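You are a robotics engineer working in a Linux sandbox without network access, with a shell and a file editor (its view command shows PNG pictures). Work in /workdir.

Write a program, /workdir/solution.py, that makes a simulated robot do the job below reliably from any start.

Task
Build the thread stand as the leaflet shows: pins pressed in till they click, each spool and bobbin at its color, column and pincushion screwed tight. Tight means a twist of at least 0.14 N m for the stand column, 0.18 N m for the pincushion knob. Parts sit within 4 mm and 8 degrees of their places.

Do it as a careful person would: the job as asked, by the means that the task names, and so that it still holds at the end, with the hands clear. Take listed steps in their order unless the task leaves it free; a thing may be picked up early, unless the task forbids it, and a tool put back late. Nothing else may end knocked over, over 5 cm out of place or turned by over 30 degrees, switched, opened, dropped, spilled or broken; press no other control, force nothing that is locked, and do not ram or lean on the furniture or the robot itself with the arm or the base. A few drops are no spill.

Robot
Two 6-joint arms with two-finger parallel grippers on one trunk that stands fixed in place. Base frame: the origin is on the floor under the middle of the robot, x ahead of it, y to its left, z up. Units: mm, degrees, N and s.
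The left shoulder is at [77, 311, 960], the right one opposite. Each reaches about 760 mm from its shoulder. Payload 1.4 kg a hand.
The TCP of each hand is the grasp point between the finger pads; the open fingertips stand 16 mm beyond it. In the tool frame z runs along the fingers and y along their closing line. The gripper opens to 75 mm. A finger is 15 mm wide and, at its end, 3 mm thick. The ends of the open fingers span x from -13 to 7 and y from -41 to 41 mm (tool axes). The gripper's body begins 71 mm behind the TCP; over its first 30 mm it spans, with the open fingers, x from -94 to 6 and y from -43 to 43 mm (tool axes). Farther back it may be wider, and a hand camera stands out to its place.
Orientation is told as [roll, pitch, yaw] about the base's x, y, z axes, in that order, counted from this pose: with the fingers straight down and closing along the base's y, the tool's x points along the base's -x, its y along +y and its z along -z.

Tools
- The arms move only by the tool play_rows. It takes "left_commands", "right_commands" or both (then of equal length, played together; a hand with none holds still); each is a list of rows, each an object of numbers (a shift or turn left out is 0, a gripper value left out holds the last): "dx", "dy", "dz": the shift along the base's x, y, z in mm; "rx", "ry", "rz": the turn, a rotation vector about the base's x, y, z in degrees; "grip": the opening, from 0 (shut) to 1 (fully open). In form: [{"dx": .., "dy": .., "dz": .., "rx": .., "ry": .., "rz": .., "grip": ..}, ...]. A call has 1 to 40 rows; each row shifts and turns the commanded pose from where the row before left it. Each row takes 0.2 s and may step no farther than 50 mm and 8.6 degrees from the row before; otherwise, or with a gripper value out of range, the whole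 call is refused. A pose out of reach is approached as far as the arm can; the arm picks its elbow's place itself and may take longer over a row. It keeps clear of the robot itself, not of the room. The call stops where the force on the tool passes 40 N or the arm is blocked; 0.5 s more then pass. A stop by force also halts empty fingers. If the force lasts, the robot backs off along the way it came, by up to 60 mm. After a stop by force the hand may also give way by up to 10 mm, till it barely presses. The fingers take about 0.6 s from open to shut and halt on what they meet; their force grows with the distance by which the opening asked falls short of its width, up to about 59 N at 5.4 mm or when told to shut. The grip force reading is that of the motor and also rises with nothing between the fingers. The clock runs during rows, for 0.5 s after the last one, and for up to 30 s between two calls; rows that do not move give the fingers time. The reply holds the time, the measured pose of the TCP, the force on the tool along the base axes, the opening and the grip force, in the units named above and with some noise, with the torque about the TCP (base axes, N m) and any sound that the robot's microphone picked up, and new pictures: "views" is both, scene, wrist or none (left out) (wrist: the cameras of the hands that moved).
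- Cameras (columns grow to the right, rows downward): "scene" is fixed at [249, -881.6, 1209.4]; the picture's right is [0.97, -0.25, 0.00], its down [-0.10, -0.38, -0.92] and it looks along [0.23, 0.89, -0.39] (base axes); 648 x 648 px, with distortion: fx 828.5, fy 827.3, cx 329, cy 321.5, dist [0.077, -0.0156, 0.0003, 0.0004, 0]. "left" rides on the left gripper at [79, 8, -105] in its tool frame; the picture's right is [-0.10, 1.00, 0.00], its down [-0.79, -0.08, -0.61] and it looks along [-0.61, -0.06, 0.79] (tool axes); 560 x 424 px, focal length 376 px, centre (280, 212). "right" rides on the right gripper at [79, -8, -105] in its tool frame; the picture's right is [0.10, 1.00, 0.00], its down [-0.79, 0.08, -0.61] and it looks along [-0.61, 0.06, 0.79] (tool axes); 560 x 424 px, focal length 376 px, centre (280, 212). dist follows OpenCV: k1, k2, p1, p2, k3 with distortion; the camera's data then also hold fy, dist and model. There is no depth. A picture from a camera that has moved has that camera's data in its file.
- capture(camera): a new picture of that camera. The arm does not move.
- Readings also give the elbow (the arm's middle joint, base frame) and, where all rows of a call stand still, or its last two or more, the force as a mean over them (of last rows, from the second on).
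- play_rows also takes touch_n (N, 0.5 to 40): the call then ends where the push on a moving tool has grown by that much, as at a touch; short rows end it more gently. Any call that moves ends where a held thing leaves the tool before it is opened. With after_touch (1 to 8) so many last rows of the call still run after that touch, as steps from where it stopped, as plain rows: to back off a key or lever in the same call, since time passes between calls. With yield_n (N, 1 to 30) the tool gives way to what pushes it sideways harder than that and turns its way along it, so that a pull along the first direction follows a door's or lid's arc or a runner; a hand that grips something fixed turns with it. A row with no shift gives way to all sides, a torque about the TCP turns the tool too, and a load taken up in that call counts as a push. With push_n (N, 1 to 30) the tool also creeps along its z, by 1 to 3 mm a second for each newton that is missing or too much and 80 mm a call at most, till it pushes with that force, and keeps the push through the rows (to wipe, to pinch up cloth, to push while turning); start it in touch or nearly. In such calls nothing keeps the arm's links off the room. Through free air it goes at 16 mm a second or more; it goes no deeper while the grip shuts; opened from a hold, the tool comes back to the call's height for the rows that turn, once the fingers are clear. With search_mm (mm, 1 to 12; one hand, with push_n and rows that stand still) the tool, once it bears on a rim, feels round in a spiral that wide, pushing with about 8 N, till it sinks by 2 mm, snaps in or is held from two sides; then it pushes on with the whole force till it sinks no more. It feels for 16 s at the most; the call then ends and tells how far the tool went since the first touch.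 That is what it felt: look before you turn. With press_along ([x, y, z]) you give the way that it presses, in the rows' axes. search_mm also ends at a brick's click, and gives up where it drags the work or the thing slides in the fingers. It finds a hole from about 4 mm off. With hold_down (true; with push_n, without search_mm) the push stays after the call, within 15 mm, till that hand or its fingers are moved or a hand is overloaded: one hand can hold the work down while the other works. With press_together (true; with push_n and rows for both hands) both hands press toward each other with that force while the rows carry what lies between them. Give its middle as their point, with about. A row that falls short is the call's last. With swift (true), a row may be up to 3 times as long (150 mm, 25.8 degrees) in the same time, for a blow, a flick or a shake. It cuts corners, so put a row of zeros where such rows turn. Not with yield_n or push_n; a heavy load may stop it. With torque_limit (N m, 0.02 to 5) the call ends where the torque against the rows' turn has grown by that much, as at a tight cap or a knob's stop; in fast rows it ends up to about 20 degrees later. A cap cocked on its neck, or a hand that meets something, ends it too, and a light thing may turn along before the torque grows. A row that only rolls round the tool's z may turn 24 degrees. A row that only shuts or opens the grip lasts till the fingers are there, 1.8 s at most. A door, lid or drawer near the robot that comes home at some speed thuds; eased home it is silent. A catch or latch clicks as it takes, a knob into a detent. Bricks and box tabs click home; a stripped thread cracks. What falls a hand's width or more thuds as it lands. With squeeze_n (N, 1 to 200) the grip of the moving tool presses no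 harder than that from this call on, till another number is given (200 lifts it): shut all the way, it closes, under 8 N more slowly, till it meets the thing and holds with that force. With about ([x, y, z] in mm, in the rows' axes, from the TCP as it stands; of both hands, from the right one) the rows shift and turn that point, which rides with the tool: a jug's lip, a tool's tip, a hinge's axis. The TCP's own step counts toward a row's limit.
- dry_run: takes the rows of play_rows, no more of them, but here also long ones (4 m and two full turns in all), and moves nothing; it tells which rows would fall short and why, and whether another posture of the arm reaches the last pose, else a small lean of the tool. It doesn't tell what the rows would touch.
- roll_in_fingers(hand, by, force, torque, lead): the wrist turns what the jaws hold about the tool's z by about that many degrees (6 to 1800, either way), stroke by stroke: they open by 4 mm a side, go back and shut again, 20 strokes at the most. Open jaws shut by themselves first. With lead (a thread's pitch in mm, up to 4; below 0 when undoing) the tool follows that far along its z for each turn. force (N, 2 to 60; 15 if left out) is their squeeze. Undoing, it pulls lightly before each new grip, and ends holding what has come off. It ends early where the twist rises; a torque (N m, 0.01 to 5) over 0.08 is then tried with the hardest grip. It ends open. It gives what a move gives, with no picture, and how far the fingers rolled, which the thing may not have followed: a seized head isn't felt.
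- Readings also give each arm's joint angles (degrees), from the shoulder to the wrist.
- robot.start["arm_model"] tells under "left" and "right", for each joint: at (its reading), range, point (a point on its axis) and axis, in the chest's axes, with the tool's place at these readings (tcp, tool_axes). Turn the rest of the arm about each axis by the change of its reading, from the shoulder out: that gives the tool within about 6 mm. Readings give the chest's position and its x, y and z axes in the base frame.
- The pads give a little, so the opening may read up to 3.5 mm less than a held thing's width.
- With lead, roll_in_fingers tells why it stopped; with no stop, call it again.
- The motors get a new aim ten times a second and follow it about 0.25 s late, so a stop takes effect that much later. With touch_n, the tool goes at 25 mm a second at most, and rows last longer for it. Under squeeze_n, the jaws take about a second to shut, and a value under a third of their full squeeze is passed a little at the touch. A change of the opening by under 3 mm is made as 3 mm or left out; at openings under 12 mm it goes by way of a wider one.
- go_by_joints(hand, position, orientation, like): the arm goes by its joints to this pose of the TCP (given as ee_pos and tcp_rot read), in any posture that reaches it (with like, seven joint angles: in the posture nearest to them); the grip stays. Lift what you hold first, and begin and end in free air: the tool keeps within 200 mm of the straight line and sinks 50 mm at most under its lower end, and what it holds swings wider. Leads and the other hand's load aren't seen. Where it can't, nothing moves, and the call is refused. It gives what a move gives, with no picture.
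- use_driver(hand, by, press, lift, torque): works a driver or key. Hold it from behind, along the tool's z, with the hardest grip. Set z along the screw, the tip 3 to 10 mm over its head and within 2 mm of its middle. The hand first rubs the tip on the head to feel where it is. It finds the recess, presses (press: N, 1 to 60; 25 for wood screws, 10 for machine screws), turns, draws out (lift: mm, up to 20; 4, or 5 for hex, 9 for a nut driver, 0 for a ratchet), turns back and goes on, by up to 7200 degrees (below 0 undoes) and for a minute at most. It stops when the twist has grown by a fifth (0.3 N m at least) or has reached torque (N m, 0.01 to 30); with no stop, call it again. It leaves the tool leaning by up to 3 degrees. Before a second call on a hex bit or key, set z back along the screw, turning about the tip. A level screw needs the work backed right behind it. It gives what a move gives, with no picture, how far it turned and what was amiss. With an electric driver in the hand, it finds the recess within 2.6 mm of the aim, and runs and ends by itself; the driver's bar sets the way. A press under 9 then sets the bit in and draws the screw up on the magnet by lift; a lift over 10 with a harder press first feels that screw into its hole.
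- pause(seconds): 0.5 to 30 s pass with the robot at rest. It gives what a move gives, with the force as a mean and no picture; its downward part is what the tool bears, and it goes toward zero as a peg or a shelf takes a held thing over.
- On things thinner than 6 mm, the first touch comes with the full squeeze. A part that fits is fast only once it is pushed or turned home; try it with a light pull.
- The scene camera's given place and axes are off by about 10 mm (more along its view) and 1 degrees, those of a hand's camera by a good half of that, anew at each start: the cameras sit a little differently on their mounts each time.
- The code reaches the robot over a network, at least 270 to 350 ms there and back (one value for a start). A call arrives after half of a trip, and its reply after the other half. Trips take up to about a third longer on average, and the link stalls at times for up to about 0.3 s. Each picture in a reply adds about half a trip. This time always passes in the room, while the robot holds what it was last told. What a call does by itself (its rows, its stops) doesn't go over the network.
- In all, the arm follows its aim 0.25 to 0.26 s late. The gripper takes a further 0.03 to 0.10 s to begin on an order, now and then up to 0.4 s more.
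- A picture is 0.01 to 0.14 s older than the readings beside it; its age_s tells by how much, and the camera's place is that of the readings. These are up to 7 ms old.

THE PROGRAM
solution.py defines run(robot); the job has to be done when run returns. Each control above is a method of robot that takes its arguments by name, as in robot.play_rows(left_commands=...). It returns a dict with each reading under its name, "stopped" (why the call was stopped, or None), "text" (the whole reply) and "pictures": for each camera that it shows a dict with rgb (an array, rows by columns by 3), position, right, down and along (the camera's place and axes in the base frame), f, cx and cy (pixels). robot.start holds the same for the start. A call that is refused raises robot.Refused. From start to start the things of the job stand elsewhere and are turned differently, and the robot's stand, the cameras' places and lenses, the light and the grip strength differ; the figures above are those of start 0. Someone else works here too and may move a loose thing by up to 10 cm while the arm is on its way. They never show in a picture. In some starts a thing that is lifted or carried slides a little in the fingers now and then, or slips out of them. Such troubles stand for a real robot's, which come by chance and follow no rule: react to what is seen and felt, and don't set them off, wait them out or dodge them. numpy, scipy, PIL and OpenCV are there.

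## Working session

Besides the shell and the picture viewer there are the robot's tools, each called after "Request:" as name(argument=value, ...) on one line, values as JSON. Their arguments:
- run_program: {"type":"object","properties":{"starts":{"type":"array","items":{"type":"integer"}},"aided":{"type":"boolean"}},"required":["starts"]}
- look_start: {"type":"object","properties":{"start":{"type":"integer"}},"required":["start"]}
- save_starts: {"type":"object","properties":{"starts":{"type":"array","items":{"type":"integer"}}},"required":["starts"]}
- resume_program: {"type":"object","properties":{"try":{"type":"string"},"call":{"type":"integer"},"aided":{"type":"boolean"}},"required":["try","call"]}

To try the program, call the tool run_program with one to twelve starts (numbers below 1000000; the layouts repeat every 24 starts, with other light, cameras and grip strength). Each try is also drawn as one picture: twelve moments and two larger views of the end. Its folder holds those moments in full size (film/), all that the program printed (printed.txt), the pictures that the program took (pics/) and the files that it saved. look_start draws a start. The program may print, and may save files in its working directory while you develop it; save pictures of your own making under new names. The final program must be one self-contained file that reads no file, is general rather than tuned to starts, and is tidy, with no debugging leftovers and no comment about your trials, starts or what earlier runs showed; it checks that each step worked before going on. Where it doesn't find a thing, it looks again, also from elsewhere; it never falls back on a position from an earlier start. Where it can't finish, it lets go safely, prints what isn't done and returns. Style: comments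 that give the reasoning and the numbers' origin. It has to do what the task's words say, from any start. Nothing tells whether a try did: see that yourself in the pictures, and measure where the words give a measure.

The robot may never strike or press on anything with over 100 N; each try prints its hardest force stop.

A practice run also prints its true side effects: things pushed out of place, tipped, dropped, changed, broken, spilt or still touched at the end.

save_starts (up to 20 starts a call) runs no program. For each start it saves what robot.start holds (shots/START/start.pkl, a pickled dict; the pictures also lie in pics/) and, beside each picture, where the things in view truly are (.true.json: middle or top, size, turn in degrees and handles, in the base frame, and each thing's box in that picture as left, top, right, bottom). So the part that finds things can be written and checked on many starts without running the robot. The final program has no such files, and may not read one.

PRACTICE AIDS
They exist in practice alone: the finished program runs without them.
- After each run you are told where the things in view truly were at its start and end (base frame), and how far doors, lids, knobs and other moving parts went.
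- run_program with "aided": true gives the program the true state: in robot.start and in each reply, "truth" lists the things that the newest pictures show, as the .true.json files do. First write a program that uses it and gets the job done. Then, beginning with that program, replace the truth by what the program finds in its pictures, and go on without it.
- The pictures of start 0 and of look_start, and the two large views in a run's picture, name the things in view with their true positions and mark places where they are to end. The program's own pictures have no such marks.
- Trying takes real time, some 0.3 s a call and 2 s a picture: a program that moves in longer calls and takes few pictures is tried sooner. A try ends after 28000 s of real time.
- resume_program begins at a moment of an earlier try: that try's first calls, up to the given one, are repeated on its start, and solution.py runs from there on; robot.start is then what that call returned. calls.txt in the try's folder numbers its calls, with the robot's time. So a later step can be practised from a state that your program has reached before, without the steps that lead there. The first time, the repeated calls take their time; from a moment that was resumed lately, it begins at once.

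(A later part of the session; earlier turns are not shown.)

```bash
cd /workdir && cat src/00* src/10_geometry.py src/20_hand.py src/30_arm.py
```

```text
import functools
import itertools
import math

import cv2
import numpy as np
from scipy.ndimage import map_coordinates
from scipy.optimize import least_squares
from scipy.spatial.transform import Rotation

# ---------------------------------------------------------------------------
# Geometry. Lengths are in mm and angles in radians. A pose is a pair (p, R).
# ---------------------------------------------------------------------------

DEG = math.pi / 180
UP = np.array([0.0, 0.0, 1.0])


class Trouble(Exception):
    """A step did not work; the caller may look again and try anew."""


def rot_x(a):
    c, s = math.cos(a), math.sin(a)
    return np.array([[1, 0, 0], [0, c, -s], [0, s, c]])


def rot_y(a):
    c, s = math.cos(a), math.sin(a)
    return np.array([[c, 0, s], [0, 1, 0], [-s, 0, c]])


def rot_z(a):
    c, s = math.cos(a), math.sin(a)
    return np.array([[c, -s, 0], [s, c, 0], [0, 0, 1]])


def norm(v):
    return math.sqrt(float(np.dot(v, v)))


def unit(v):
    return np.asarray(v, float) / max(norm(v), 1e-12)


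def cross(a, b):
    return np.array([a[1] * b[2] - a[2] * b[1], a[2] * b[0] - a[0] * b[2], a[0] * b[1] - a[1] * b[0]])


def turn(v):
    """The rotation matrix of a rotation vector."""
    a = norm(v)
    if a < 1e-12:
        return np.eye(3)
    x, y, z = v[0] / a, v[1] / a, v[2] / a
    k = np.array([[0, -z, y], [z, 0, -x], [-y, x, 0]])
    return np.eye(3) + math.sin(a) * k + (1 - math.cos(a)) * k @ k


def turn_of(R):
    """The rotation vector of a rotation matrix."""
    v = np.array([R[2, 1] - R[1, 2], R[0, 2] - R[2, 0], R[1, 0] - R[0, 1]]) / 2
    s, c = norm(v), (R[0, 0] + R[1, 1] + R[2, 2] - 1) / 2
    if c < -0.99:
        return Rotation.from_matrix(R).as_rotvec()
    return v if s < 1e-12 else v * (math.atan2(s, c) / s)


def angle(a, b):
    return math.atan2(norm(cross(a, b)), float(np.dot(a, b)))


def swing(a, b):
    """The least rotation that takes direction a to direction b."""
    return turn(unit(cross(a, b)) * angle(a, b))


def across(axis):
    """Two unit vectors square to an axis and to each other."""
    u = unit(cross(axis, UP if abs(axis[2]) < 0.9 else np.array([0.0, -1.0, 0.0])))
    return u, cross(axis, u)


def heading(a):
    return np.array([math.cos(a), math.sin(a), 0.0])


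def wrap(a):
    return (a + math.pi) % (2 * math.pi) - math.pi


def at_height(p, z):
    return np.array([p[0], p[1], float(z)])


def apart(a, b):
    """Distance on the table, heights aside."""
    return math.hypot(a[0] - b[0], a[1] - b[1])


# ---------------------------------------------------------------------------
# Kinematics. Link lengths and joint ranges are those of robot.start["arm_model"].
# The joints are: yaw, shoulder, elbow, wrist pitch, wrist yaw, roll. Signs are
# chosen so that the same formulas serve both arms.
# ---------------------------------------------------------------------------

FINGERS_DOWN = np.diag([-1.0, 1.0, -1.0])
FLANGE = np.array([[0.0, 0.0, 1.0], [0.0, 1.0, 0.0], [-1.0, 0.0, 0.0]])
SHOULDER_OUT, UPPER_ARM, FOREARM, FOREARM_RISE, WRIST = 20.0, 264.0, 245.0, 60.0, 74.0
WRIST_TO_TCP = np.array([44.0, 0.0, 166.3])
# Planning stays some degrees inside the ranges, since commands lead the joints by their
# friction, and well off the stretched elbow (at 14 degrees), where the arm wobbles.
JOINT_LOW = np.array([-120, -80, 40, -83, -80, -113]) * DEG
JOINT_HIGH = np.array([120, 110, 168, 84, 80, 113]) * DEG


def forward(root, q):
    """Pose of the TCP for joint angles q of the arm that stands at root."""
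    yaw = rot_z(q[0])
    fore = q[1] + q[2] - math.pi / 2
    pitch = fore + q[3]
    out = (SHOULDER_OUT + UPPER_ARM * math.sin(q[1]) + FOREARM * math.cos(fore)
           + FOREARM_RISE * math.sin(fore) + WRIST * math.cos(pitch))
    up = (UPPER_ARM * math.cos(q[1]) - FOREARM * math.sin(fore)
          + FOREARM_RISE * math.cos(fore) - WRIST * math.sin(pitch))
    R = yaw @ rot_y(pitch) @ rot_z(q[4]) @ rot_x(q[5]) @ FLANGE
    return root + yaw[:, 0] * out + UP * up + R @ WRIST_TO_TCP, R


def inverse(root, p, R):
    """Joint angles (elbow up) for a pose of the TCP, or None if it is too far."""
    w = p - R @ WRIST_TO_TCP - root
    yaw = math.atan2(w[1], w[0])
    m = rot_z(-yaw) @ R @ FLANGE.T
    pitch = wrap(math.atan2(-m[2, 0], m[0, 0]) - math.pi / 2) + math.pi / 2
    out = math.hypot(w[0], w[1]) - SHOULDER_OUT - WRIST * math.cos(pitch)
    up = w[2] + WRIST * math.sin(pitch)
    fore = math.hypot(FOREARM, FOREARM_RISE)
    k = (out * out + up * up - UPPER_ARM ** 2 - fore ** 2) / (2 * UPPER_ARM * fore)
    if abs(k) > 1:
        return None
    bend = math.acos(k)
    shoulder = math.atan2(out, up) - math.atan2(fore * math.sin(bend), UPPER_ARM + fore * k)
    elbow = bend + math.atan2(FOREARM_RISE, FOREARM)
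    return np.array([yaw, shoulder, elbow, pitch - (shoulder + elbow - math.pi / 2),
                     math.asin(max(-1.0, min(1.0, m[1, 0]))), math.atan2(-m[1, 2], m[1, 1])])


def jacobian(q):
    """Shift (mm) and turn of the TCP for a radian of each joint."""
    p, R = forward(np.zeros(3), q)
    columns = []
    for step in np.eye(6) * 1e-5:
        p1, R1 = forward(np.zeros(3), q + step)
        columns.append(np.r_[p1 - p, turn_of(R1 @ R.T)] / 1e-5)
    return np.array(columns).T


def tool_rotation(azimuth, tilt, roll=0.0):
    """Fingers down, then leaning their tips by tilt toward the given azimuth."""
    return rot_z(azimuth) @ rot_y(-tilt) @ rot_z(roll) @ FINGERS_DOWN


# ---------------------------------------------------------------------------
# The hand's shape, in the tool frame. The task gives the finger ends and the
# body; the rest is measured from pictures that one hand took of the other.
# ---------------------------------------------------------------------------

FULL_OPENING = 75.0
# Cuts through a finger: z, from x, to x, and its thickness at these two ends.
FINGER_CUTS = np.array([(16, -6, 6, 3, 3.5), (1, -20, 6, 4, 6), (-9, -26, 6, 5, 8),
                        (-22, -34, 6, 8, 14), (-43, -51, 6, 14, 23), (-50, -64, 6, 17, 26),
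                        (-64, -92, 6, 20, 26)], float)
# The corner of a finger's end that the camera sees as its apex (x, y beyond the pad, z).
FINGER_APEX = np.array([5.5, 2.3, 16.0])
# The carriage that the fingers ride on begins here (x, z).
CARRIAGE_EDGE = (12.0, -71.0)
# Boxes round the body, the wrist, the camera (of either hand) and its rod.
HAND_BOXES = np.array([[(-96, -46, -170), (12, 46, -69)], [(-118, -50, -270), (0, 50, -160)],
                       [(72, -21, -133), (104, 21, -101)], [(-20, -15, -124), (80, 15, -106)]], float)
# The camera is a cube of 24 mm that leans within its box.
CAMERA_CORNERS = [(x, y, z) for x, z in ((71, -115), (90, -100), (105, -119)) for y in (-21, 21)]


def finger_corners(cut, opening, side):
    z, back, front, thin, thick = cut
    corners = np.array([(back, 0, z), (front, 0, z), (back, thin, z), (front, thick, z)])
    return (corners + [0, opening / 2, 0]) * [1, side, 1]


@functools.lru_cache(None)
def hand_corners(opening):
    """The points of the hand that come lowest, however it leans."""
    fingers = [finger_corners(cut, opening, side) for cut in FINGER_CUTS for side in (-1, 1)]
    return np.vstack(fingers + [list(itertools.product(*box.T)) for box in HAND_BOXES[:2]] + [CAMERA_CORNERS])


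def hand_distance(points, opening):
    """About how far points (tool frame) are from the hand; below 0 inside."""
    x, y, z = points.T
    depths, backs, _, _, thicknesses = FINGER_CUTS[::-1].T
    beyond = abs(y) - opening / 2
    # The factors allow for the slant of the finger's back and outer face.
    gaps = [np.array([np.maximum(0.75 * (np.interp(z, depths, backs) - x), x - 6),
                      np.maximum(-beyond, 0.92 * (beyond - np.interp(z, depths, thicknesses))),
                      np.maximum(z - 16, -70 - z)])]
    gaps += [np.maximum(low - points, points - high).T for low, high in HAND_BOXES]
    gaps = np.array(gaps)
    return (np.sqrt((np.maximum(gaps, 0) ** 2).sum(1)) + np.minimum(gaps.max(1), 0)).min(0)


def camera_mount(sign):
    """Place and axes (right, down, along) of a hand's camera as the task gives them."""
    along = unit([-0.6092, -0.0597 * sign, 0.7908])
    right = unit([-0.0974 * sign, 0.9953, 0.0])
    down = unit(cross(along, right))
    return np.array([79.0, 8.0 * sign, -105.0]), np.array([cross(down, along), down, along]).T


# ---------------------------------------------------------------------------
# The arms
# ---------------------------------------------------------------------------

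# What lies between an arm's readings and its true pose, with the value that is
# expected and its spread. The task tells of some mm and 2 to 6 degrees in all,
# and of about 5 mm and 0.6 degrees for the camera's mount.
OFFSETS, BACKLASH, SAG = slice(0, 6), slice(6, 12), slice(12, 15)
FOOT_SHIFT, FOOT_TURN, LENS_SHIFT, LENS_TURN = (slice(i, i + 3) for i in (15, 18, 21, 24))
ERROR_MEAN = np.r_[np.zeros(6), np.array([-.15, -.06, -.02, -.04, -.11, -.1, .45, -.5, .2]) * DEG,
                   np.zeros(12)]
ERROR_SPREAD = np.r_[np.array([2, 2, 2, 4, 4, 4] + [.06] * 6 + [.3] * 3) * DEG,
                     [12] * 3, [.7 * DEG] * 3, [6] * 3, [.6 * DEG] * 3]
# A joint sticks till its command leads it by about this much, backward and forward.
FRICTION_LEAD = np.array([[-.45, -1.9, -1.1, -.8, -.8, -.8], [.45, 1.4, .7, .8, .8, .8]]) * DEG
# N mm for each radian that a command leads beyond that, from pressing on the table.
STIFFNESS = np.array([80, 80, 80, 20, 10, 10]) * 1000.0
# How far each joint moves the fingers (mm per radian), roughly.
LEVERS = np.array([500, 520, 400, 230, 170, 60.0])
ROW_KEYS = ("dx", "dy", "dz", "rx", "ry", "rz")


def gravity_levers(q):
    """How far out the weight hangs from shoulder, elbow and wrist, about 1 at full reach."""
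    fore = q[1] + q[2] - math.pi / 2
    level = math.cos(fore + q[3])
    elbow = FOREARM * math.cos(fore) + FOREARM_RISE * math.sin(fore) + WRIST * level
    wrist = (WRIST + 130 * math.cos(q[4])) * level
    return np.array([(UPPER_ARM * math.sin(q[1]) + elbow) / 400, elbow / 400, wrist / 200])


class Arm:
    """One arm. Poses are true ones, as far as `errors` has been calibrated."""

    def __init__(self, robot, side):
        self.robot, self.side = robot, side
        self.sign = 1 if side == "left" else -1
        self.root = np.array([60.0, 300.0 * self.sign, 960.0])
        self.mount = camera_mount(self.sign)
        self.errors = ERROR_MEAN.copy()
        self.lead = FRICTION_LEAD.copy()
        self.white, self.heard = None, []
        self.read(robot.start)
        self.command = self.motors.copy()

    # -- Readings and poses

    def read(self, reply):
        """The joints are worked out from the TCP's reading, which has finer steps than theirs."""
        roll, pitch, yaw = np.array(reply[self.side + "_tcp_rot"]) * DEG
        R = rot_z(yaw) @ rot_y(pitch) @ rot_x(roll) @ FINGERS_DOWN
        self.motors = inverse(self.root, np.array(reply[self.side + "_ee_pos"]), R)
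        self.opening = reply[self.side + "_gripper_width"]
        self.reply = reply
        self.heard.append(str(reply.get("heard")))

    @property
    def going(self):
        """Which way each motor presses on its link, from -1 to 1."""
        return np.tanh((self.command - self.motors) / (0.15 * DEG))

    @property
    def q(self):
        """The links' angles: they trail the motors by their backlash."""
        return self.motors + self.errors[BACKLASH] * self.going

    def pose_at(self, q, errors=None):
        e = self.errors if errors is None else errors
        true = q + e[OFFSETS]
        true[1:4] += e[SAG] * gravity_levers(true)
        p, R = forward(np.zeros(3), true)
        foot = turn(e[FOOT_TURN])
        return self.root + e[FOOT_SHIFT] + foot @ p, foot @ R

    def pose(self):
        return self.pose_at(self.q)

    def lens(self, errors=None):
        """The camera's pose in the tool frame."""
        e = self.errors if errors is None else errors
        return self.mount[0] + e[LENS_SHIFT], turn(e[LENS_TURN]) @ self.mount[1]

    def joints_for(self, p, R, spare=0.0):
        """Link angles for a true pose, or None if they pass the planning range by more than `spare`."""
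        e = self.errors
        foot = turn(-e[FOOT_TURN])
        q = inverse(np.zeros(3), foot @ (p - self.root - e[FOOT_SHIFT]), foot @ R)
        if q is None:
            return None
        q[1:4] -= e[SAG] * gravity_levers(q)
        q -= e[OFFSETS]
        return q if (q > JOINT_LOW - spare).all() and (q < JOINT_HIGH + spare).all() else None

    # -- Moves

    def send(self, commands, **options):
        """Play joint commands as rows, split where a row would pass 50 mm or 8.6 degrees."""
        rows, last = [], self.command
        p, R = forward(self.root, last)
        for command in commands:
            p1, R1 = forward(self.root, command)
            parts = int(max(norm(p1 - p) / 45, norm(turn_of(R1 @ R.T)) / (7.8 * DEG))) + 1
            for part in range(1, parts + 1):
                between = last + (command - last) * part / parts
                p1, R1 = forward(self.root, between)
                step = np.r_[p1 - p, turn_of(R1 @ R.T) / DEG]
                rows.append((dict(zip(ROW_KEYS, step.tolist())), between))
                p, R = p1, R1
            last = command
        for first in range(0, len(rows), 40):
            chunk = rows[first:first + 40]
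            self.read(self.robot.play_rows(**{self.side + "_commands": [r for r, _ in chunk]}, **options))
            self.command = chunk[-1][1]
            short = [value for key, value in self.reply.items() if "out of reach" in key]
            if self.reply["stopped"] or short:
                why = self.reply["stopped"] or short[0]
                self.take_hold()
                raise Trouble(f"the {self.side} arm was stopped: {why}")

    def take_hold(self):
        """After a stop the commanded pose is unknown, so it is set anew where the arm is."""
        held = self.motors
        self.read(self.robot.go_by_joints(hand=self.side, position=self.reply[self.side + "_ee_pos"],
                                          orientation=self.reply[self.side + "_tcp_rot"]))
        self.command = held

    def follow(self, goals, slack=0.6, free=True, **options):
        """Pass through link angles, a row each, with every joint led by its friction.

        A joint that is within `slack` mm of its goal is left standing. In free air
        the lead that each joint ends with is kept for the next move.
        """
        at, command, commands = self.q, self.command, []
        going, moved = np.zeros(6), np.zeros(6)
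        for goal in goals:
            off = goal - at
            moving = (abs(off) * LEVERS > slack) | (off * going > 0)
            moved = np.where(moving & (off * going < 0), 0, moved) + off * moving
            going = np.where(moving, np.sign(off), going)
            at = np.where(moving, goal, at)
            lead = np.where(going > 0, self.lead[1], self.lead[0]) - self.errors[BACKLASH] * going
            command = np.where(moving, goal + lead, command)
            commands.append(command)
        self.send(commands + [command], **options)
        if free:
            lead = self.command - self.motors
            for j in np.flatnonzero(abs(moved) > 0.5 * DEG):
                k = int(going[j] > 0)
                self.lead[k, j] += 0.4 * np.clip(lead[j] - self.lead[k, j], -0.6 * DEG, 0.6 * DEG)

    def line(self, p, R, speed, **options):
        """Go straight to a pose."""
        here, turned = self.pose()
        swung = turn_of(R @ turned.T)
        shares = np.linspace(0, 1, int(norm(p - here) / 15 + norm(swung) / 0.15) + 2)[1:]
        goals = [self.joints_for(here + (p - here) * s, turn(swung * s) @ turned, spare=4 * DEG) for s in shares]
        if any(goal is None for goal in goals):
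            raise Trouble(f"the {self.side} arm cannot go straight there")
        self.follow(paced([self.q] + goals, speed), **options)

    def press_lead(self, q, force):
        """How far the command has to lead for the hand to press with a force."""
        return jacobian(q)[:3].T @ force / STIFFNESS

    def view(self):
        """The picture that came with the last reply, or else a new one."""
        if self.side not in self.reply["pictures"]:
            self.send([self.command], views="wrist")
        return View(self, self.reply["pictures"][self.side])

    def grip(self, opening, **options):
        row = {"grip": float(np.clip(opening / FULL_OPENING, 0, 1))}
        self.read(self.robot.play_rows(**{self.side + "_commands": [row]}, **options))

    def settle(self, p, R, within=0.6, point=np.zeros(3), loose=None, tries=10):
        """Nudge the joints till a point of the hand (tool frame) is that near its place.

        Joints break loose with a jump, so each nudge starts gently and grows only while
        its joint stays stuck. Along the direction `loose`, four times the miss will do.
        """
        weights = np.diag([1, 1, 1, 35, 35, 35.0])
        if loose is not None:
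            weights[:3, :3] -= 0.75 * np.outer(loose, loose)
        middle, half = self.lead.mean(0), np.ptp(self.lead, axis=0) / 2
        effort = np.full(6, 0.85)
        for attempt in range(tries + 1):
            q, (here, turned) = self.q, self.pose()
            miss = weights @ np.r_[p + R @ point - here - turned @ point, turn_of(R @ turned.T)]
            if attempt == tries or norm(miss) < within:
                return norm(miss)
            slopes = jacobian(q)
            slopes[:3] += np.cross(slopes[3:].T, turned @ point).T
            slopes = weights @ slopes
            step = np.linalg.solve(slopes.T @ slopes + 50 ** 2 * np.eye(6), slopes.T @ miss)
            needed = abs(step) * np.linalg.norm(slopes, axis=0) > within / 2.2
            way = np.where(needed, np.sign(step), np.sign(self.command - self.motors - middle))
            command = q + middle + way * (half * np.where(needed, effort, 0.5) - self.errors[BACKLASH])
            self.send([command + 0.8 * step * needed] * 2)
            share = (self.q - q) / np.where(needed, step, 1)
            effort = np.clip(effort + needed * np.where(share < 0.35, 0.12, -0.12 * (share > 1.4)), 0.5, 1.5)


def paced(corners, speed):
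    """Rows along a line of joint angles, at up to `speed` mm a second, easing in and out."""
    corners = np.array(corners)
    poses = [forward(np.zeros(3), q) for q in corners]
    # A turn counts as the way of a point 250 mm off its axis.
    ways = [max(norm(b[0] - a[0]), 250 * norm(turn_of(b[1] @ a[1].T)), 200 * abs(step).max(), 1e-6)
            for a, b, step in zip(poses, poses[1:], np.diff(corners, axis=0))]
    along = np.r_[0, np.cumsum(ways)]
    row = 0.2 * speed
    count = 1
    while True:
        ease = np.minimum(0.35 * np.arange(1, count + 1), 0.12 * np.arange(count, 0, -1) ** 1.5)
        steps = np.minimum(row, ease * max(row, 20))
        if steps.sum() >= along[-1]:
            break
        count += 1
    marks = np.cumsum(steps) * along[-1] / steps.sum()
    return list(np.array([np.interp(marks, along, joint) for joint in corners.T]).T)cat: 'src/00*': No such file or directory
```

```bash
cd /workdir && cat src/40_view.py src/50_things.py src/55_shapes.py
```

```text
# ---------------------------------------------------------------------------
# Pictures
# ---------------------------------------------------------------------------

(RED, YELLOW, GREEN, BLUE, PURPLE, TEAL, PINK,
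 WOOD, BOARD, BRASS, PALE, DARK, GREY_SPOT, WARM_SPOT, HIDDEN) = (1 << i for i in range(15))
# Hue (degrees), saturation and brightness of each material, with the table as white.
MATERIALS = {RED: (350, 16, .5, 1, .12, 9), YELLOW: (41, 62, .5, 1, .2, 9),
             GREEN: (85, 155, .28, 1, .1, 9), BLUE: (205, 238, .36, 1, .1, 9),
             PURPLE: (252, 310, .28, 1, .1, 9), TEAL: (160, 200, .2, 1, .1, 9),
             PINK: (322, 354, .3, .72, .15, 9), WOOD: (20, 36, .38, .8, .18, 9),
             BOARD: (30, 44, .2, .47, .4, 9), BRASS: (28, 60, .56, 1, .1, 9),
             PALE: (0, 360, 0, .2, .35, 9), DARK: (0, 360, 0, 1, 0, .33)}


class View:
    """A picture from a hand camera, with the arm's readings when it was taken."""

    def __init__(self, arm, picture):
        self.arm, self.opening = arm, arm.opening
        self.motors, self.going = arm.motors, arm.going
        self.f, self.centre = picture["f"], np.array([picture["cx"], picture["cy"]]) - 0.5
        self.image = self.balanced(picture["rgb"])
        hue, saturation, value = cv2.split(cv2.cvtColor(cv2.GaussianBlur(self.image, (0, 0), 0.7),
                                                        cv2.COLOR_RGB2HSV))
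        self.labels = np.zeros(hue.shape, np.uint16)
        for bit, (h0, h1, s0, s1, v0, v1) in MATERIALS.items():
            in_hue = (hue >= h0) & (hue <= h1) if h0 < h1 else (hue >= h0) | (hue <= h1)
            self.labels[in_hue & (saturation >= s0) & (saturation <= s1) & (value >= v0) & (value <= v1)] |= bit
        self.mark_spots(hue, saturation, value)
        self.bars = self.edge_maps()
        self.place()

    def mark_spots(self, hue, saturation, value):
        """Bare metal has no steady colour, but it stands out from what is round it."""
        small = np.clip(self.image[::2, ::2] * 170, 0, 255).astype(np.uint8)
        contrast = self.image - cv2.resize(cv2.medianBlur(small, 25), hue.shape[::-1]) / np.float32(170)
        grey = ((saturation < 0.12) & (value > 0.6)).astype(np.float32)
        table = (cv2.blur(grey * value, (61, 61)) + 0.05) / (cv2.blur(grey, (61, 61)) + 0.05)
        unlike_table = (abs(value - table) > 0.13) | (saturation > 0.1)
        self.labels[(abs(contrast).max(2) > 0.11) & (saturation < 0.25) & unlike_table] |= GREY_SPOT
        self.labels[(contrast[..., 2] < -0.12) & (saturation > 0.35) & (hue > 25) & (hue < 60)] |= WARM_SPOT

    def edge_maps(self):
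        """How clearly an edge runs through each pixel (0 to 255), for 8 directions of its normal."""
        soft = cv2.GaussianBlur(self.image, (0, 0), 0.9)
        x, y = cv2.Sobel(soft, -1, 1, 0) / 8, cv2.Sobel(soft, -1, 0, 1) / 8
        plain, slanted = (x * x - y * y).sum(2), 2 * (x * y).sum(2)
        slopes = np.sqrt(np.maximum([plain * math.cos(a) + slanted * math.sin(a)
                                     for a in np.arange(8) * math.pi / 4], 0))
        # The grain of a picture gives slopes of up to about 0.008.
        slopes = np.maximum(slopes - 0.008, 0)
        return (255 * slopes / (slopes + 0.025)).astype(np.uint8)

    def balanced(self, rgb):
        """Scale the channels so that the table, which is bright and nearly grey, is 1."""
        some = rgb[::4, ::4].reshape(-1, 3).astype(np.float32) + 1
        some = some[some[:, 1] > 0.55 * np.percentile(some[:, 1], 90)]
        red, blue = np.log(some[:, [0, 2]] / some[:, 1:2]).T
        grey = some[(abs(red) < 0.2) & (blue > -0.27) & (blue < 0.25)]
        if len(grey) > 1200 or self.arm.white is None:
            self.arm.white = np.median(grey if len(grey) else some, axis=0)
        return rgb.astype(np.float32) / self.arm.white

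    def camera(self, errors):
        """The tool's and the camera's poses under a calibration."""
        p, R = self.arm.pose_at(self.motors + errors[BACKLASH] * self.going, errors)
        shift, axes = self.arm.lens(errors)
        return (p, R), (p + R @ shift, R @ axes)

    def place(self):
        """Take up the arm's present calibration, and blank out the hand and the border."""
        self.tool, (self.eye, self.axes) = self.camera(self.arm.errors)
        p, R = self.tool
        hand = np.zeros(self.labels.shape, np.uint8)
        pieces = [np.vstack([finger_corners(cut, self.opening, side) for cut in pair])
                  for side in (-1, 1) for pair in zip(FINGER_CUTS, FINGER_CUTS[1:])]
        x, z = CARRIAGE_EDGE
        pieces.append(np.array([(x, y, depth) for y in (-80, 80) for depth in (z, -110)]))
        for piece in pieces:
            hull = cv2.convexHull(self.project(p + piece @ R.T).round().astype(np.int32))
            cv2.fillConvexPoly(hand, hull, 1)
        hand[[0, -1]] = hand[:, [0, -1]] = 1
        self.labels &= HIDDEN - 1
        self.labels[cv2.dilate(hand, np.ones((5, 5), np.uint8)) > 0] |= HIDDEN

    def project(self, points):
        local = (points - self.eye) @ self.axes
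        return local[..., :2] / np.maximum(local[..., 2:], 1.0) * self.f + self.centre

    def labels_at(self, pixels):
        rows, columns = self.labels.shape
        return self.labels[np.clip(pixels[..., 1] + 0.5, 0, rows - 1).astype(int),
                           np.clip(pixels[..., 0] + 0.5, 0, columns - 1).astype(int)]

    def trace(self, outline):
        """An outline's pixels and outward normals.

        An outline holds points, their tangents, a way into the material on one side,
        that material, and the one on the other side (0: any other).
        """
        points, tangents, inward = outline[:3]
        pixels = self.project(points)
        along = self.project(points + 0.1 * tangents) - pixels
        normals = along[:, ::-1] * [1, -1] / (np.hypot(*along.T)[:, None] + 1e-9)
        normals[((self.project(points + 0.1 * inward) - pixels) * normals).sum(1) > 0] *= -1
        return pixels, normals

    def match(self, outline, shifts):
        """For each shift in pixels, how well each point of an outline agrees with the picture.

        An edge with the right material inside counts up to 1, a bare spot -0.25, and
        a point out of sight nothing.
        """
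        pixels, normals = self.trace(outline)
        rows, columns = self.labels.shape
        spots = pixels[:, None] + shifts
        u, v = np.clip(spots + 0.5, 0, [columns - 1, rows - 1]).astype(int).transpose(2, 0, 1)
        direction = np.round(np.arctan2(normals[:, 1], normals[:, 0]) * 8 / math.pi).astype(int) % 8
        inner = self.labels_at(spots - 2 * normals[:, None]) & outline[3][:, None] > 0
        agreement = self.bars[direction[:, None], v, u] * np.where(inner, 1.25, 0.4) / 255 - 0.25
        return np.where(self.labels[v, u] & HIDDEN, 0, agreement)

    def edges(self, outline, reach):
        """Look for each point of an outline along its normal, up to `reach` pixels off.

        Returns which points are in sight, how sure each find is (0 to 1), the normals
        and the pixels found.
        """
        inner, outer = outline[3:]
        pixels, normals = self.trace(outline)
        # Half-pixel steps; 6 more at each end for telling the materials.
        offsets = np.arange(-2 * reach - 6, 2 * reach + 7) / 2
        lines = (pixels[:, None] + normals[:, None] * offsets[:, None]).astype(np.float32)
        colours = cv2.remap(self.image, lines, None, cv2.INTER_LINEAR, borderMode=cv2.BORDER_REPLICATE)
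        labels = self.labels_at(lines)
        count = len(offsets) - 12

        def share(mask, *shifts):
            return sum(mask[:, 6 + s:6 + s + count].astype(np.float32) for s in shifts) / len(shifts)

        is_inner = (labels & inner[:, None]) > 0
        is_outer = np.where(outer[:, None] > 0, (labels & outer[:, None]) > 0, ~is_inner)
        hidden = (labels & HIDDEN) > 0
        slope = np.zeros(labels.shape, np.float32)
        slope[:, 1:-1] = np.sqrt(((colours[:, 2:] - colours[:, :-2]) ** 2).sum(2))
        peaks = np.zeros_like(hidden)
        peaks[:, 1:-1] = (slope[:, 1:-1] >= slope[:, 2:]) & (slope[:, 1:-1] > slope[:, :-2])
        sure = share(peaks, 0) * np.clip(share(slope, 0) / 0.04 - 0.5, 0, 1) * (share(hidden, -2, 0, 2) == 0)
        sure *= 0.3 + 0.7 * share(is_inner, -3, -4, -6)
        merit = sure * np.sqrt(share(slope, 0)) * (0.4 + 0.6 * share(is_outer, 3, 4, 6))
        best = (merit * (1 - 0.5 * (offsets[6:-6] / reach) ** 2)).argmax(1)
        index = np.arange(len(pixels))
        # The edge lies at the middle of the slope's hump.
        near = best[:, None] + np.arange(3, 10)
        hump = np.maximum(slope[index[:, None], near] - 0.55 * slope[index, best + 6][:, None], 0) + 1e-9
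        found_at = (hump * offsets[near]).sum(1) / hump.sum(1)
        in_sight = ~hidden[:, len(offsets) // 2]
        return in_sight, in_sight * sure[index, best], normals, pixels + normals * found_at[:, None]


# ---------------------------------------------------------------------------
# The parts: all are turned shapes, so a profile tells what is seen of them
# from any side and how near a point is to them.
# ---------------------------------------------------------------------------

TABLE, BOARD_TOP, BASE_TOP = 750.0, 758.0, 770.0


class Shape:
    """A profile of (radius, height, material) runs from the axis at the foot round to the
    axis at the top. A material reaches from its corner to the next. The origin is at half height."""

    def __init__(self, name, profile, reversible=False):
        self.name, self.reversible = name, reversible
        corners = np.array([corner[:2] for corner in profile], float)
        self.radius, self.height = corners[:, 0].max(), corners[:, 1].max()
        self.size = math.hypot(self.radius, self.height / 2)
        self.corners = corners - [0, self.height / 2]
        self.materials = [corner[2] for corner in profile]
        self.runs = np.roll(self.corners, -1, axis=0) - self.corners
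        self.lengths = np.hypot(*self.runs.T)
        self.runs /= self.lengths[:, None]
        # Points on the surface, about 3 mm apart.
        rings = [corner + run * way for corner, run, length in zip(self.corners[:-1], self.runs, self.lengths)
                 for way in np.arange(0, length, 3)]
        self.surface = np.array([at_height(r * heading(a), z) for r, z in rings
                                 for a in np.linspace(0, 2 * math.pi, int(2 * r) + 1, endpoint=False)])
        # A table of signed distances in steps of 0.25 mm, to 12 mm outside the part.
        self.origin = np.array([0.0, -self.height / 2 - 12])
        solid = np.zeros((int(4 * self.height) + 97, int(4 * self.radius) + 49), np.uint8)
        cv2.fillPoly(solid, [np.round((self.corners - self.origin) * 4).astype(np.int32)], 1)
        self.distances = (cv2.distanceTransform(1 - solid, cv2.DIST_L2, 5)
                          - cv2.distanceTransform(solid, cv2.DIST_L2, 5)) / 4

    def distance(self, radius, height):
        rows, columns = self.distances.shape
        column, row = radius * 4 + 0.5, (height - self.origin[1]) * 4 + 0.5
        c, r = np.minimum(column, columns - 1), np.clip(row, 0, rows - 1)
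        return self.distances[r.astype(int), c.astype(int)] + np.hypot(column - c, row - r) / 4

    def rest_height(self, tilt):
        """How high the origin is when the shape touches the ground with its axis at this tilt."""
        return (self.corners[:, 0] * math.sin(tilt) - self.corners[:, 1] * math.cos(tilt)).max()

    def outline(self, eye, spacing):
        """The edges that an eye sees (both in the part's own frame), about `spacing` mm apart."""
        far, bearing = math.hypot(eye[0], eye[1]) + 1e-6, math.atan2(eye[1], eye[0])
        outward = self.runs[:, ::-1] * [1, -1]
        # A band faces the eye where gain * cos(angle from the eye's bearing) > level.
        gain = outward[:, 0] * far
        level = outward[:, 0] * self.corners[:, 0] - outward[:, 1] * (eye[2] - self.corners[:, 1])
        found = []
        for i, (r, z) in enumerate(self.corners):
            (dr, dz), (pr, pz) = self.runs[i], self.runs[i - 1]
            here, before = self.materials[i], self.materials[i - 1]
            if abs(level[i]) < abs(gain[i]) and outward[i, 0] > 0 and here:
                count = max(1, round(self.lengths[i] / spacing))
                way = (np.arange(count) + 0.5) * self.lengths[i] / count
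                for side in (-1, 1):
                    a = side * math.acos(level[i] / gain[i])
                    found += [(r + dr * s, z + dz * s, a, dr, 0, dz, -dz, 0, dr, here, 0) for s in way]
            if r < 1:
                continue
            bend = pr * dz - pz * dr
            crease = here != before or abs(bend) > 0.8
            count = int(np.clip(2 * math.pi * r / spacing, 10, 90))
            for a in (np.arange(count) + 0.5) * 2 * math.pi / count:
                facing = gain[i] * math.cos(a) > level[i], gain[i - 1] * math.cos(a) > level[i - 1]
                if facing[0] and here and (crease if facing[1] else bend > 0):
                    found.append((r, z, a, 0, 1, 0, dr, 0, dz, here, before * facing[1]))
                elif facing[1] and before and (crease if facing[0] else bend > 0):
                    found.append((r, z, a, 0, 1, 0, -pr, 0, -pz, before, 0))
        rows = np.array(found).reshape(-1, 11)
        c, s = np.cos(rows[:, 2] + bearing), np.sin(rows[:, 2] + bearing)
        points = np.c_[rows[:, 0] * c, rows[:, 0] * s, rows[:, 1]]
        tangents, inward = (np.c_[v[:, 0] * c - v[:, 1] * s, v[:, 0] * s + v[:, 1] * c, v[:, 2]]
                            for v in (rows[:, 3:6], rows[:, 6:9]))
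        # Drop what the part itself covers.
        rays = eye - points
        rays /= np.linalg.norm(rays, axis=1)[:, None]
        probes = points[:, None] + rays[:, None] * np.geomspace(1, 2 * self.size, 24)[:, None]
        clear = self.distance(np.hypot(probes[..., 0], probes[..., 1]), probes[..., 2]).min(1) > -0.6
        return [a[clear] for a in (points, tangents, inward, rows[:, 9].astype(np.uint16),
                                   rows[:, 10].astype(np.uint16))]


# The base, as the leaflet shows it from above: clockwise from the peg, 60 degrees apart.
COLOURS = {"red": RED, "yellow": YELLOW, "green": GREEN, "blue": BLUE, "purple": PURPLE}
SITE_CIRCLE, DISC_RADIUS, DISC_RISE = 57.4, 18.4, 0.6
SITES = {name: SITE_CIRCLE * heading(-60 * DEG * i) for i, name in enumerate(["peg", *COLOURS])}


class BaseShape(Shape):
    """The base adds the rims of its coloured discs, which tell how it is turned, and the
    parts that stand on it. These are upright things in its own frame."""

    def __init__(self, parts=()):
        super().__init__("base", [(0, 0, 0), (82, 0.6, WOOD), (82, 20, WOOD), (0, 20, 0)])
        self.parts = list(parts)

    def outline(self, eye, spacing):
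        pieces = [(None, super().outline(eye, 1.5 * spacing))]
        count = int(np.clip(2 * math.pi * DISC_RADIUS / spacing, 16, 48))
        out = np.array([heading(a) for a in np.arange(count) * 2 * math.pi / count])
        for name, colour in COLOURS.items():
            middle = at_height(SITES[name], self.height / 2 + DISC_RISE)
            pieces.append((None, [middle + DISC_RADIUS * out, np.cross(UP, out), -out,
                                  np.full(count, colour, np.uint16), np.full(count, WOOD, np.uint16)]))
        for part in self.parts:
            points, *rest = part.shape.outline(eye - part.p, spacing)
            pieces.append((part, [part.p + points, *rest]))
        columns = [np.concatenate(column) for column in zip(*(piece for _, piece in pieces))]
        owners = np.concatenate([np.full(len(piece[0]), id(owner)) for owner, piece in pieces])
        clear = np.ones(len(owners), bool)
        for part in self.parts:
            clear &= (owners == id(part)) | ~part.covers(columns[0], eye)
        return [column[clear] for column in columns]


class Thing:
    """A shape at a pose; its axis points from its foot to its top."""

    def __init__(self, shape, p, R):
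        self.shape, self.p, self.R = shape, np.array(p, float), R
        self.support = self.evidence = self.in_sight = 0.0

    @property
    def axis(self):
        return self.R[:, 2]

    def at(self, height):
        """The point on the axis that far above the foot."""
        return self.p + self.axis * (height - self.shape.height / 2)

    def carried(self, p, R):
        """The thing after its frame has been put at a pose."""
        return Thing(self.shape, p + R @ self.p, R @ self.R)

    def relative(self, p, R):
        """The thing in the frame of a pose."""
        return Thing(self.shape, (self.p - p) @ R, R.T @ self.R)

    def surface(self):
        return self.p + self.shape.surface @ self.R.T

    def distance(self, points):
        offset = points - self.p
        height = offset @ self.axis
        return self.shape.distance(np.sqrt(np.maximum((offset ** 2).sum(-1) - height ** 2, 0)), height)

    def outline(self, view, others=()):
        spacing = max(4 * norm(view.eye - self.p) / view.f, self.shape.size / 18)
        points, tangents, inward, inner, outer = self.shape.outline((view.eye - self.p) @ self.R, spacing)
        points = self.p + points @ self.R.T
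        clear = np.ones(len(points), bool)
        for other in others:
            if norm(other.p - self.p) > 1 or other.shape is not self.shape:
                clear &= ~other.covers(points, view.eye)
        return points[clear], tangents[clear] @ self.R.T, inward[clear] @ self.R.T, inner[clear], outer[clear]

    def covers(self, points, eye):
        """Which points the cylinder round this thing hides from an eye."""
        start, ray = (eye - self.p) @ self.R, (points - eye) @ self.R
        a = (ray[:, :2] ** 2).sum(1) + 1e-9
        middle = -ray[:, :2] @ start[:2] / a
        spread = middle ** 2 - (start[:2] @ start[:2] - self.shape.radius ** 2) / a
        half = np.sqrt(np.maximum(spread, 0))
        ends = (np.array([[-0.5], [0.5]]) * self.shape.height - start[2]) / (ray[:, 2] + 1e-9)
        enter, leave = np.maximum(middle - half, ends.min(0)), np.minimum(middle + half, ends.max(0))
        return (spread > 0) & (enter < np.minimum(leave, 0.985)) & (leave > 0)


def search(guess, views, spans, frame=np.eye(3), others=()):
    """Try a guessed thing at all places up to `spans` mm along the first two axes of frame.

    Returns it at the best one, with the agreement summed over its outline as evidence.
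    """
    step = max(1.7 * min(norm(view.eye - guess.p) / view.f for view in views), max(spans) / 22)
    a, b = (grid.ravel() for grid in np.meshgrid(*[np.arange(-int(s / step), int(s / step) + 1) for s in spans]))
    places = guess.p + step * (np.outer(a, frame[:, 0]) + np.outer(b, frame[:, 1]))
    total = np.zeros(len(places))
    for view in views:
        outline = guess.outline(view, others)
        skip = len(outline[0]) // 90 + 1
        shifts = view.project(places) - view.project(guess.p)
        total += skip * view.match([column[::skip] for column in outline], shifts).sum(0)
    best = (total - 0.1 * abs(total.max()) * (a * a + b * b) * (step / max(spans)) ** 2).argmax()
    thing = Thing(guess.shape, places[best], guess.R)
    thing.evidence = total[best]
    return thing


def fit(guess, views, shifts, turns, reaches=(4, 3, 2), frame=np.eye(3), others=(), pivot=None, start=None):
    """Move a guessed thing onto its edges in the pictures, and return it as a new one.

    shifts (mm) and turns (degrees) say how far off the guess may be along and about the
    axes of frame, at the point pivot. The result's support is the share of its outline
    that lies on edges, and its evidence the number of such points.
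    """
    thing = Thing(guess.shape, (start or guess).p, (start or guess).R)
    prior = np.zeros((6, 6))
    prior[:3, :3] = frame.T / np.array(shifts, float)[:, None]
    prior[3:, 3:] = frame.T / (np.array(turns, float)[:, None] * DEG)
    lever = np.zeros(3) if pivot is None else (pivot - guess.p) @ guess.R
    for reach in reaches:
        slopes, misses, sures, weights, in_sight = [np.zeros((0, 6))], [[]], [[]], [[]], 0
        for view in views:
            outline = thing.outline(view, others)
            if len(outline[0]) == 0:
                continue
            seen, sure, normals, pixels = view.edges(outline, reach)
            in_sight += seen.sum()
            points, sure, normals, pixels = (a[sure > 0] for a in (outline[0], sure, normals, pixels))
            # How each point's pixel moves along its normal as the point moves.
            local = (points - view.eye) @ view.axes
            slope = np.c_[normals, -(normals * local[:, :2]).sum(1) / local[:, 2]] * (view.f / local[:, 2:])
            slope = slope @ view.axes.T
            slopes.append(np.c_[slope, np.cross(points - thing.p - thing.R @ lever, slope)])
            misses.append(((pixels - view.project(points)) * normals).sum(1))
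            sures.append(sure)
            # Errors within a picture are related: it counts as 20 points of 0.4 pixels at most.
            weights.append(sure * min(1, 20 / max(sure.sum(), 1)) / 0.4 ** 2)
        slopes, misses, sures, weights = (np.concatenate(a) for a in (slopes, misses, sures, weights))
        anchor = thing.p + thing.R @ lever
        drift = prior @ np.r_[anchor - guess.p - guess.R @ lever, turn_of(thing.R @ guess.R.T)]
        left = misses
        for scale in (reach, reach / 2, reach / 3, reach / 3):
            weighted = slopes.T * (weights / (1 + (left / scale) ** 2) ** 2)
            step = np.linalg.solve(weighted @ slopes + prior.T @ prior, weighted @ misses - prior.T @ drift)
            left = misses - slopes @ step
        thing.R = turn(step[3:]) @ thing.R
        thing.p = anchor + step[:3] - thing.R @ lever
        thing.evidence = float(sures @ np.exp(-(left / 1.2) ** 2))
        thing.support, thing.in_sight = thing.evidence / max(in_sight, 1), in_sight
        if thing.evidence < 3:
            break
    return thing


def mirrored(lower_half, height):
    """The whole profile of a part that is alike at both ends."""
    materials = [corner[2] for corner in lower_half]
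    upper = zip(lower_half[::-1], materials[-2::-1] + [0])
    return lower_half + [(r, height - z, material) for (r, z, _), material in upper]


# The profiles are measured from close pictures. Bores count as dark spots.
METAL = GREY_SPOT | DARK
BASE = BaseShape()
STUD = Shape("base stud", [(0, 0, 0), (3.9, 0, BRASS), (3.9, 12, BRASS), (2.9, 13, BRASS), (0, 13, 0)])
PEG = Shape("peg", [(0, 0, 0), (5.5, 0, WOOD), (5.5, 12, WOOD), (3.5, 14, WOOD), (0, 14, 0)])
COLUMN = Shape("column", [(0, 0, DARK), (4.2, 0, WOOD), (12.4, 0, WOOD), (12.4, 12, WOOD), (10.3, 20, WOOD),
                          (10.3, 81, WOOD), (12.4, 89, WOOD), (12.4, 94, WOOD), (2.9, 94, BRASS),
                          (2.9, 107.8, BRASS), (1.7, 109, BRASS), (0, 109, 0)])
PIN = Shape("pin", mirrored([(0, 0, BRASS), (1.7, 0, BRASS), (2.5, 0.8, BRASS)], 75), reversible=True)
SPOOLS = {name: Shape(name + " spool", mirrored(
    [(0, 0, DARK), (3.2, 0, PALE), (5.3, 0, colour), (11.1, 0, PALE), (13.5, 0, PALE), (13.5, 3.5, PALE),
     (12.3, 3.5, colour)], 45), reversible=True) for name, colour in COLOURS.items()}
BOBBINS = {name: Shape(name + " bobbin", mirrored(
    [(0, 0, DARK), (3, 0, colour), (10, 0, colour), (10, 1, colour), (9.1, 1, colour)], 11.8),
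    reversible=True) for name, colour in COLOURS.items()}
THIMBLE = Shape("thimble", [(0, 0, DARK), (7.8, 0, METAL), (9, 0, METAL), (7.6, 20.5, METAL), (6.2, 22, METAL),
                            (0, 22, 0)])
DISH = Shape("dish", [(0, 0, 0), (3.4, 0, TEAL), (37.3, 0, TEAL), (39, 14.6, TEAL), (35.4, 14.6, TEAL),
                      (35, 3.4, TEAL), (3.4, 3.4, 0), (0, 3.4, 0)])
CUSHION = Shape("pincushion", [(0, 0, DARK), (3.2, 0, WOOD), (11.8, 0, WOOD), (11.8, 20, WOOD),
                               (21.5, 20, WOOD | BOARD), (21.5, 31.5, PINK)]
                + [(22 * math.cos(a), 37.3 + 14 * math.sin(a), PINK) for a in np.arange(0, 91, 15) * DEG])
```

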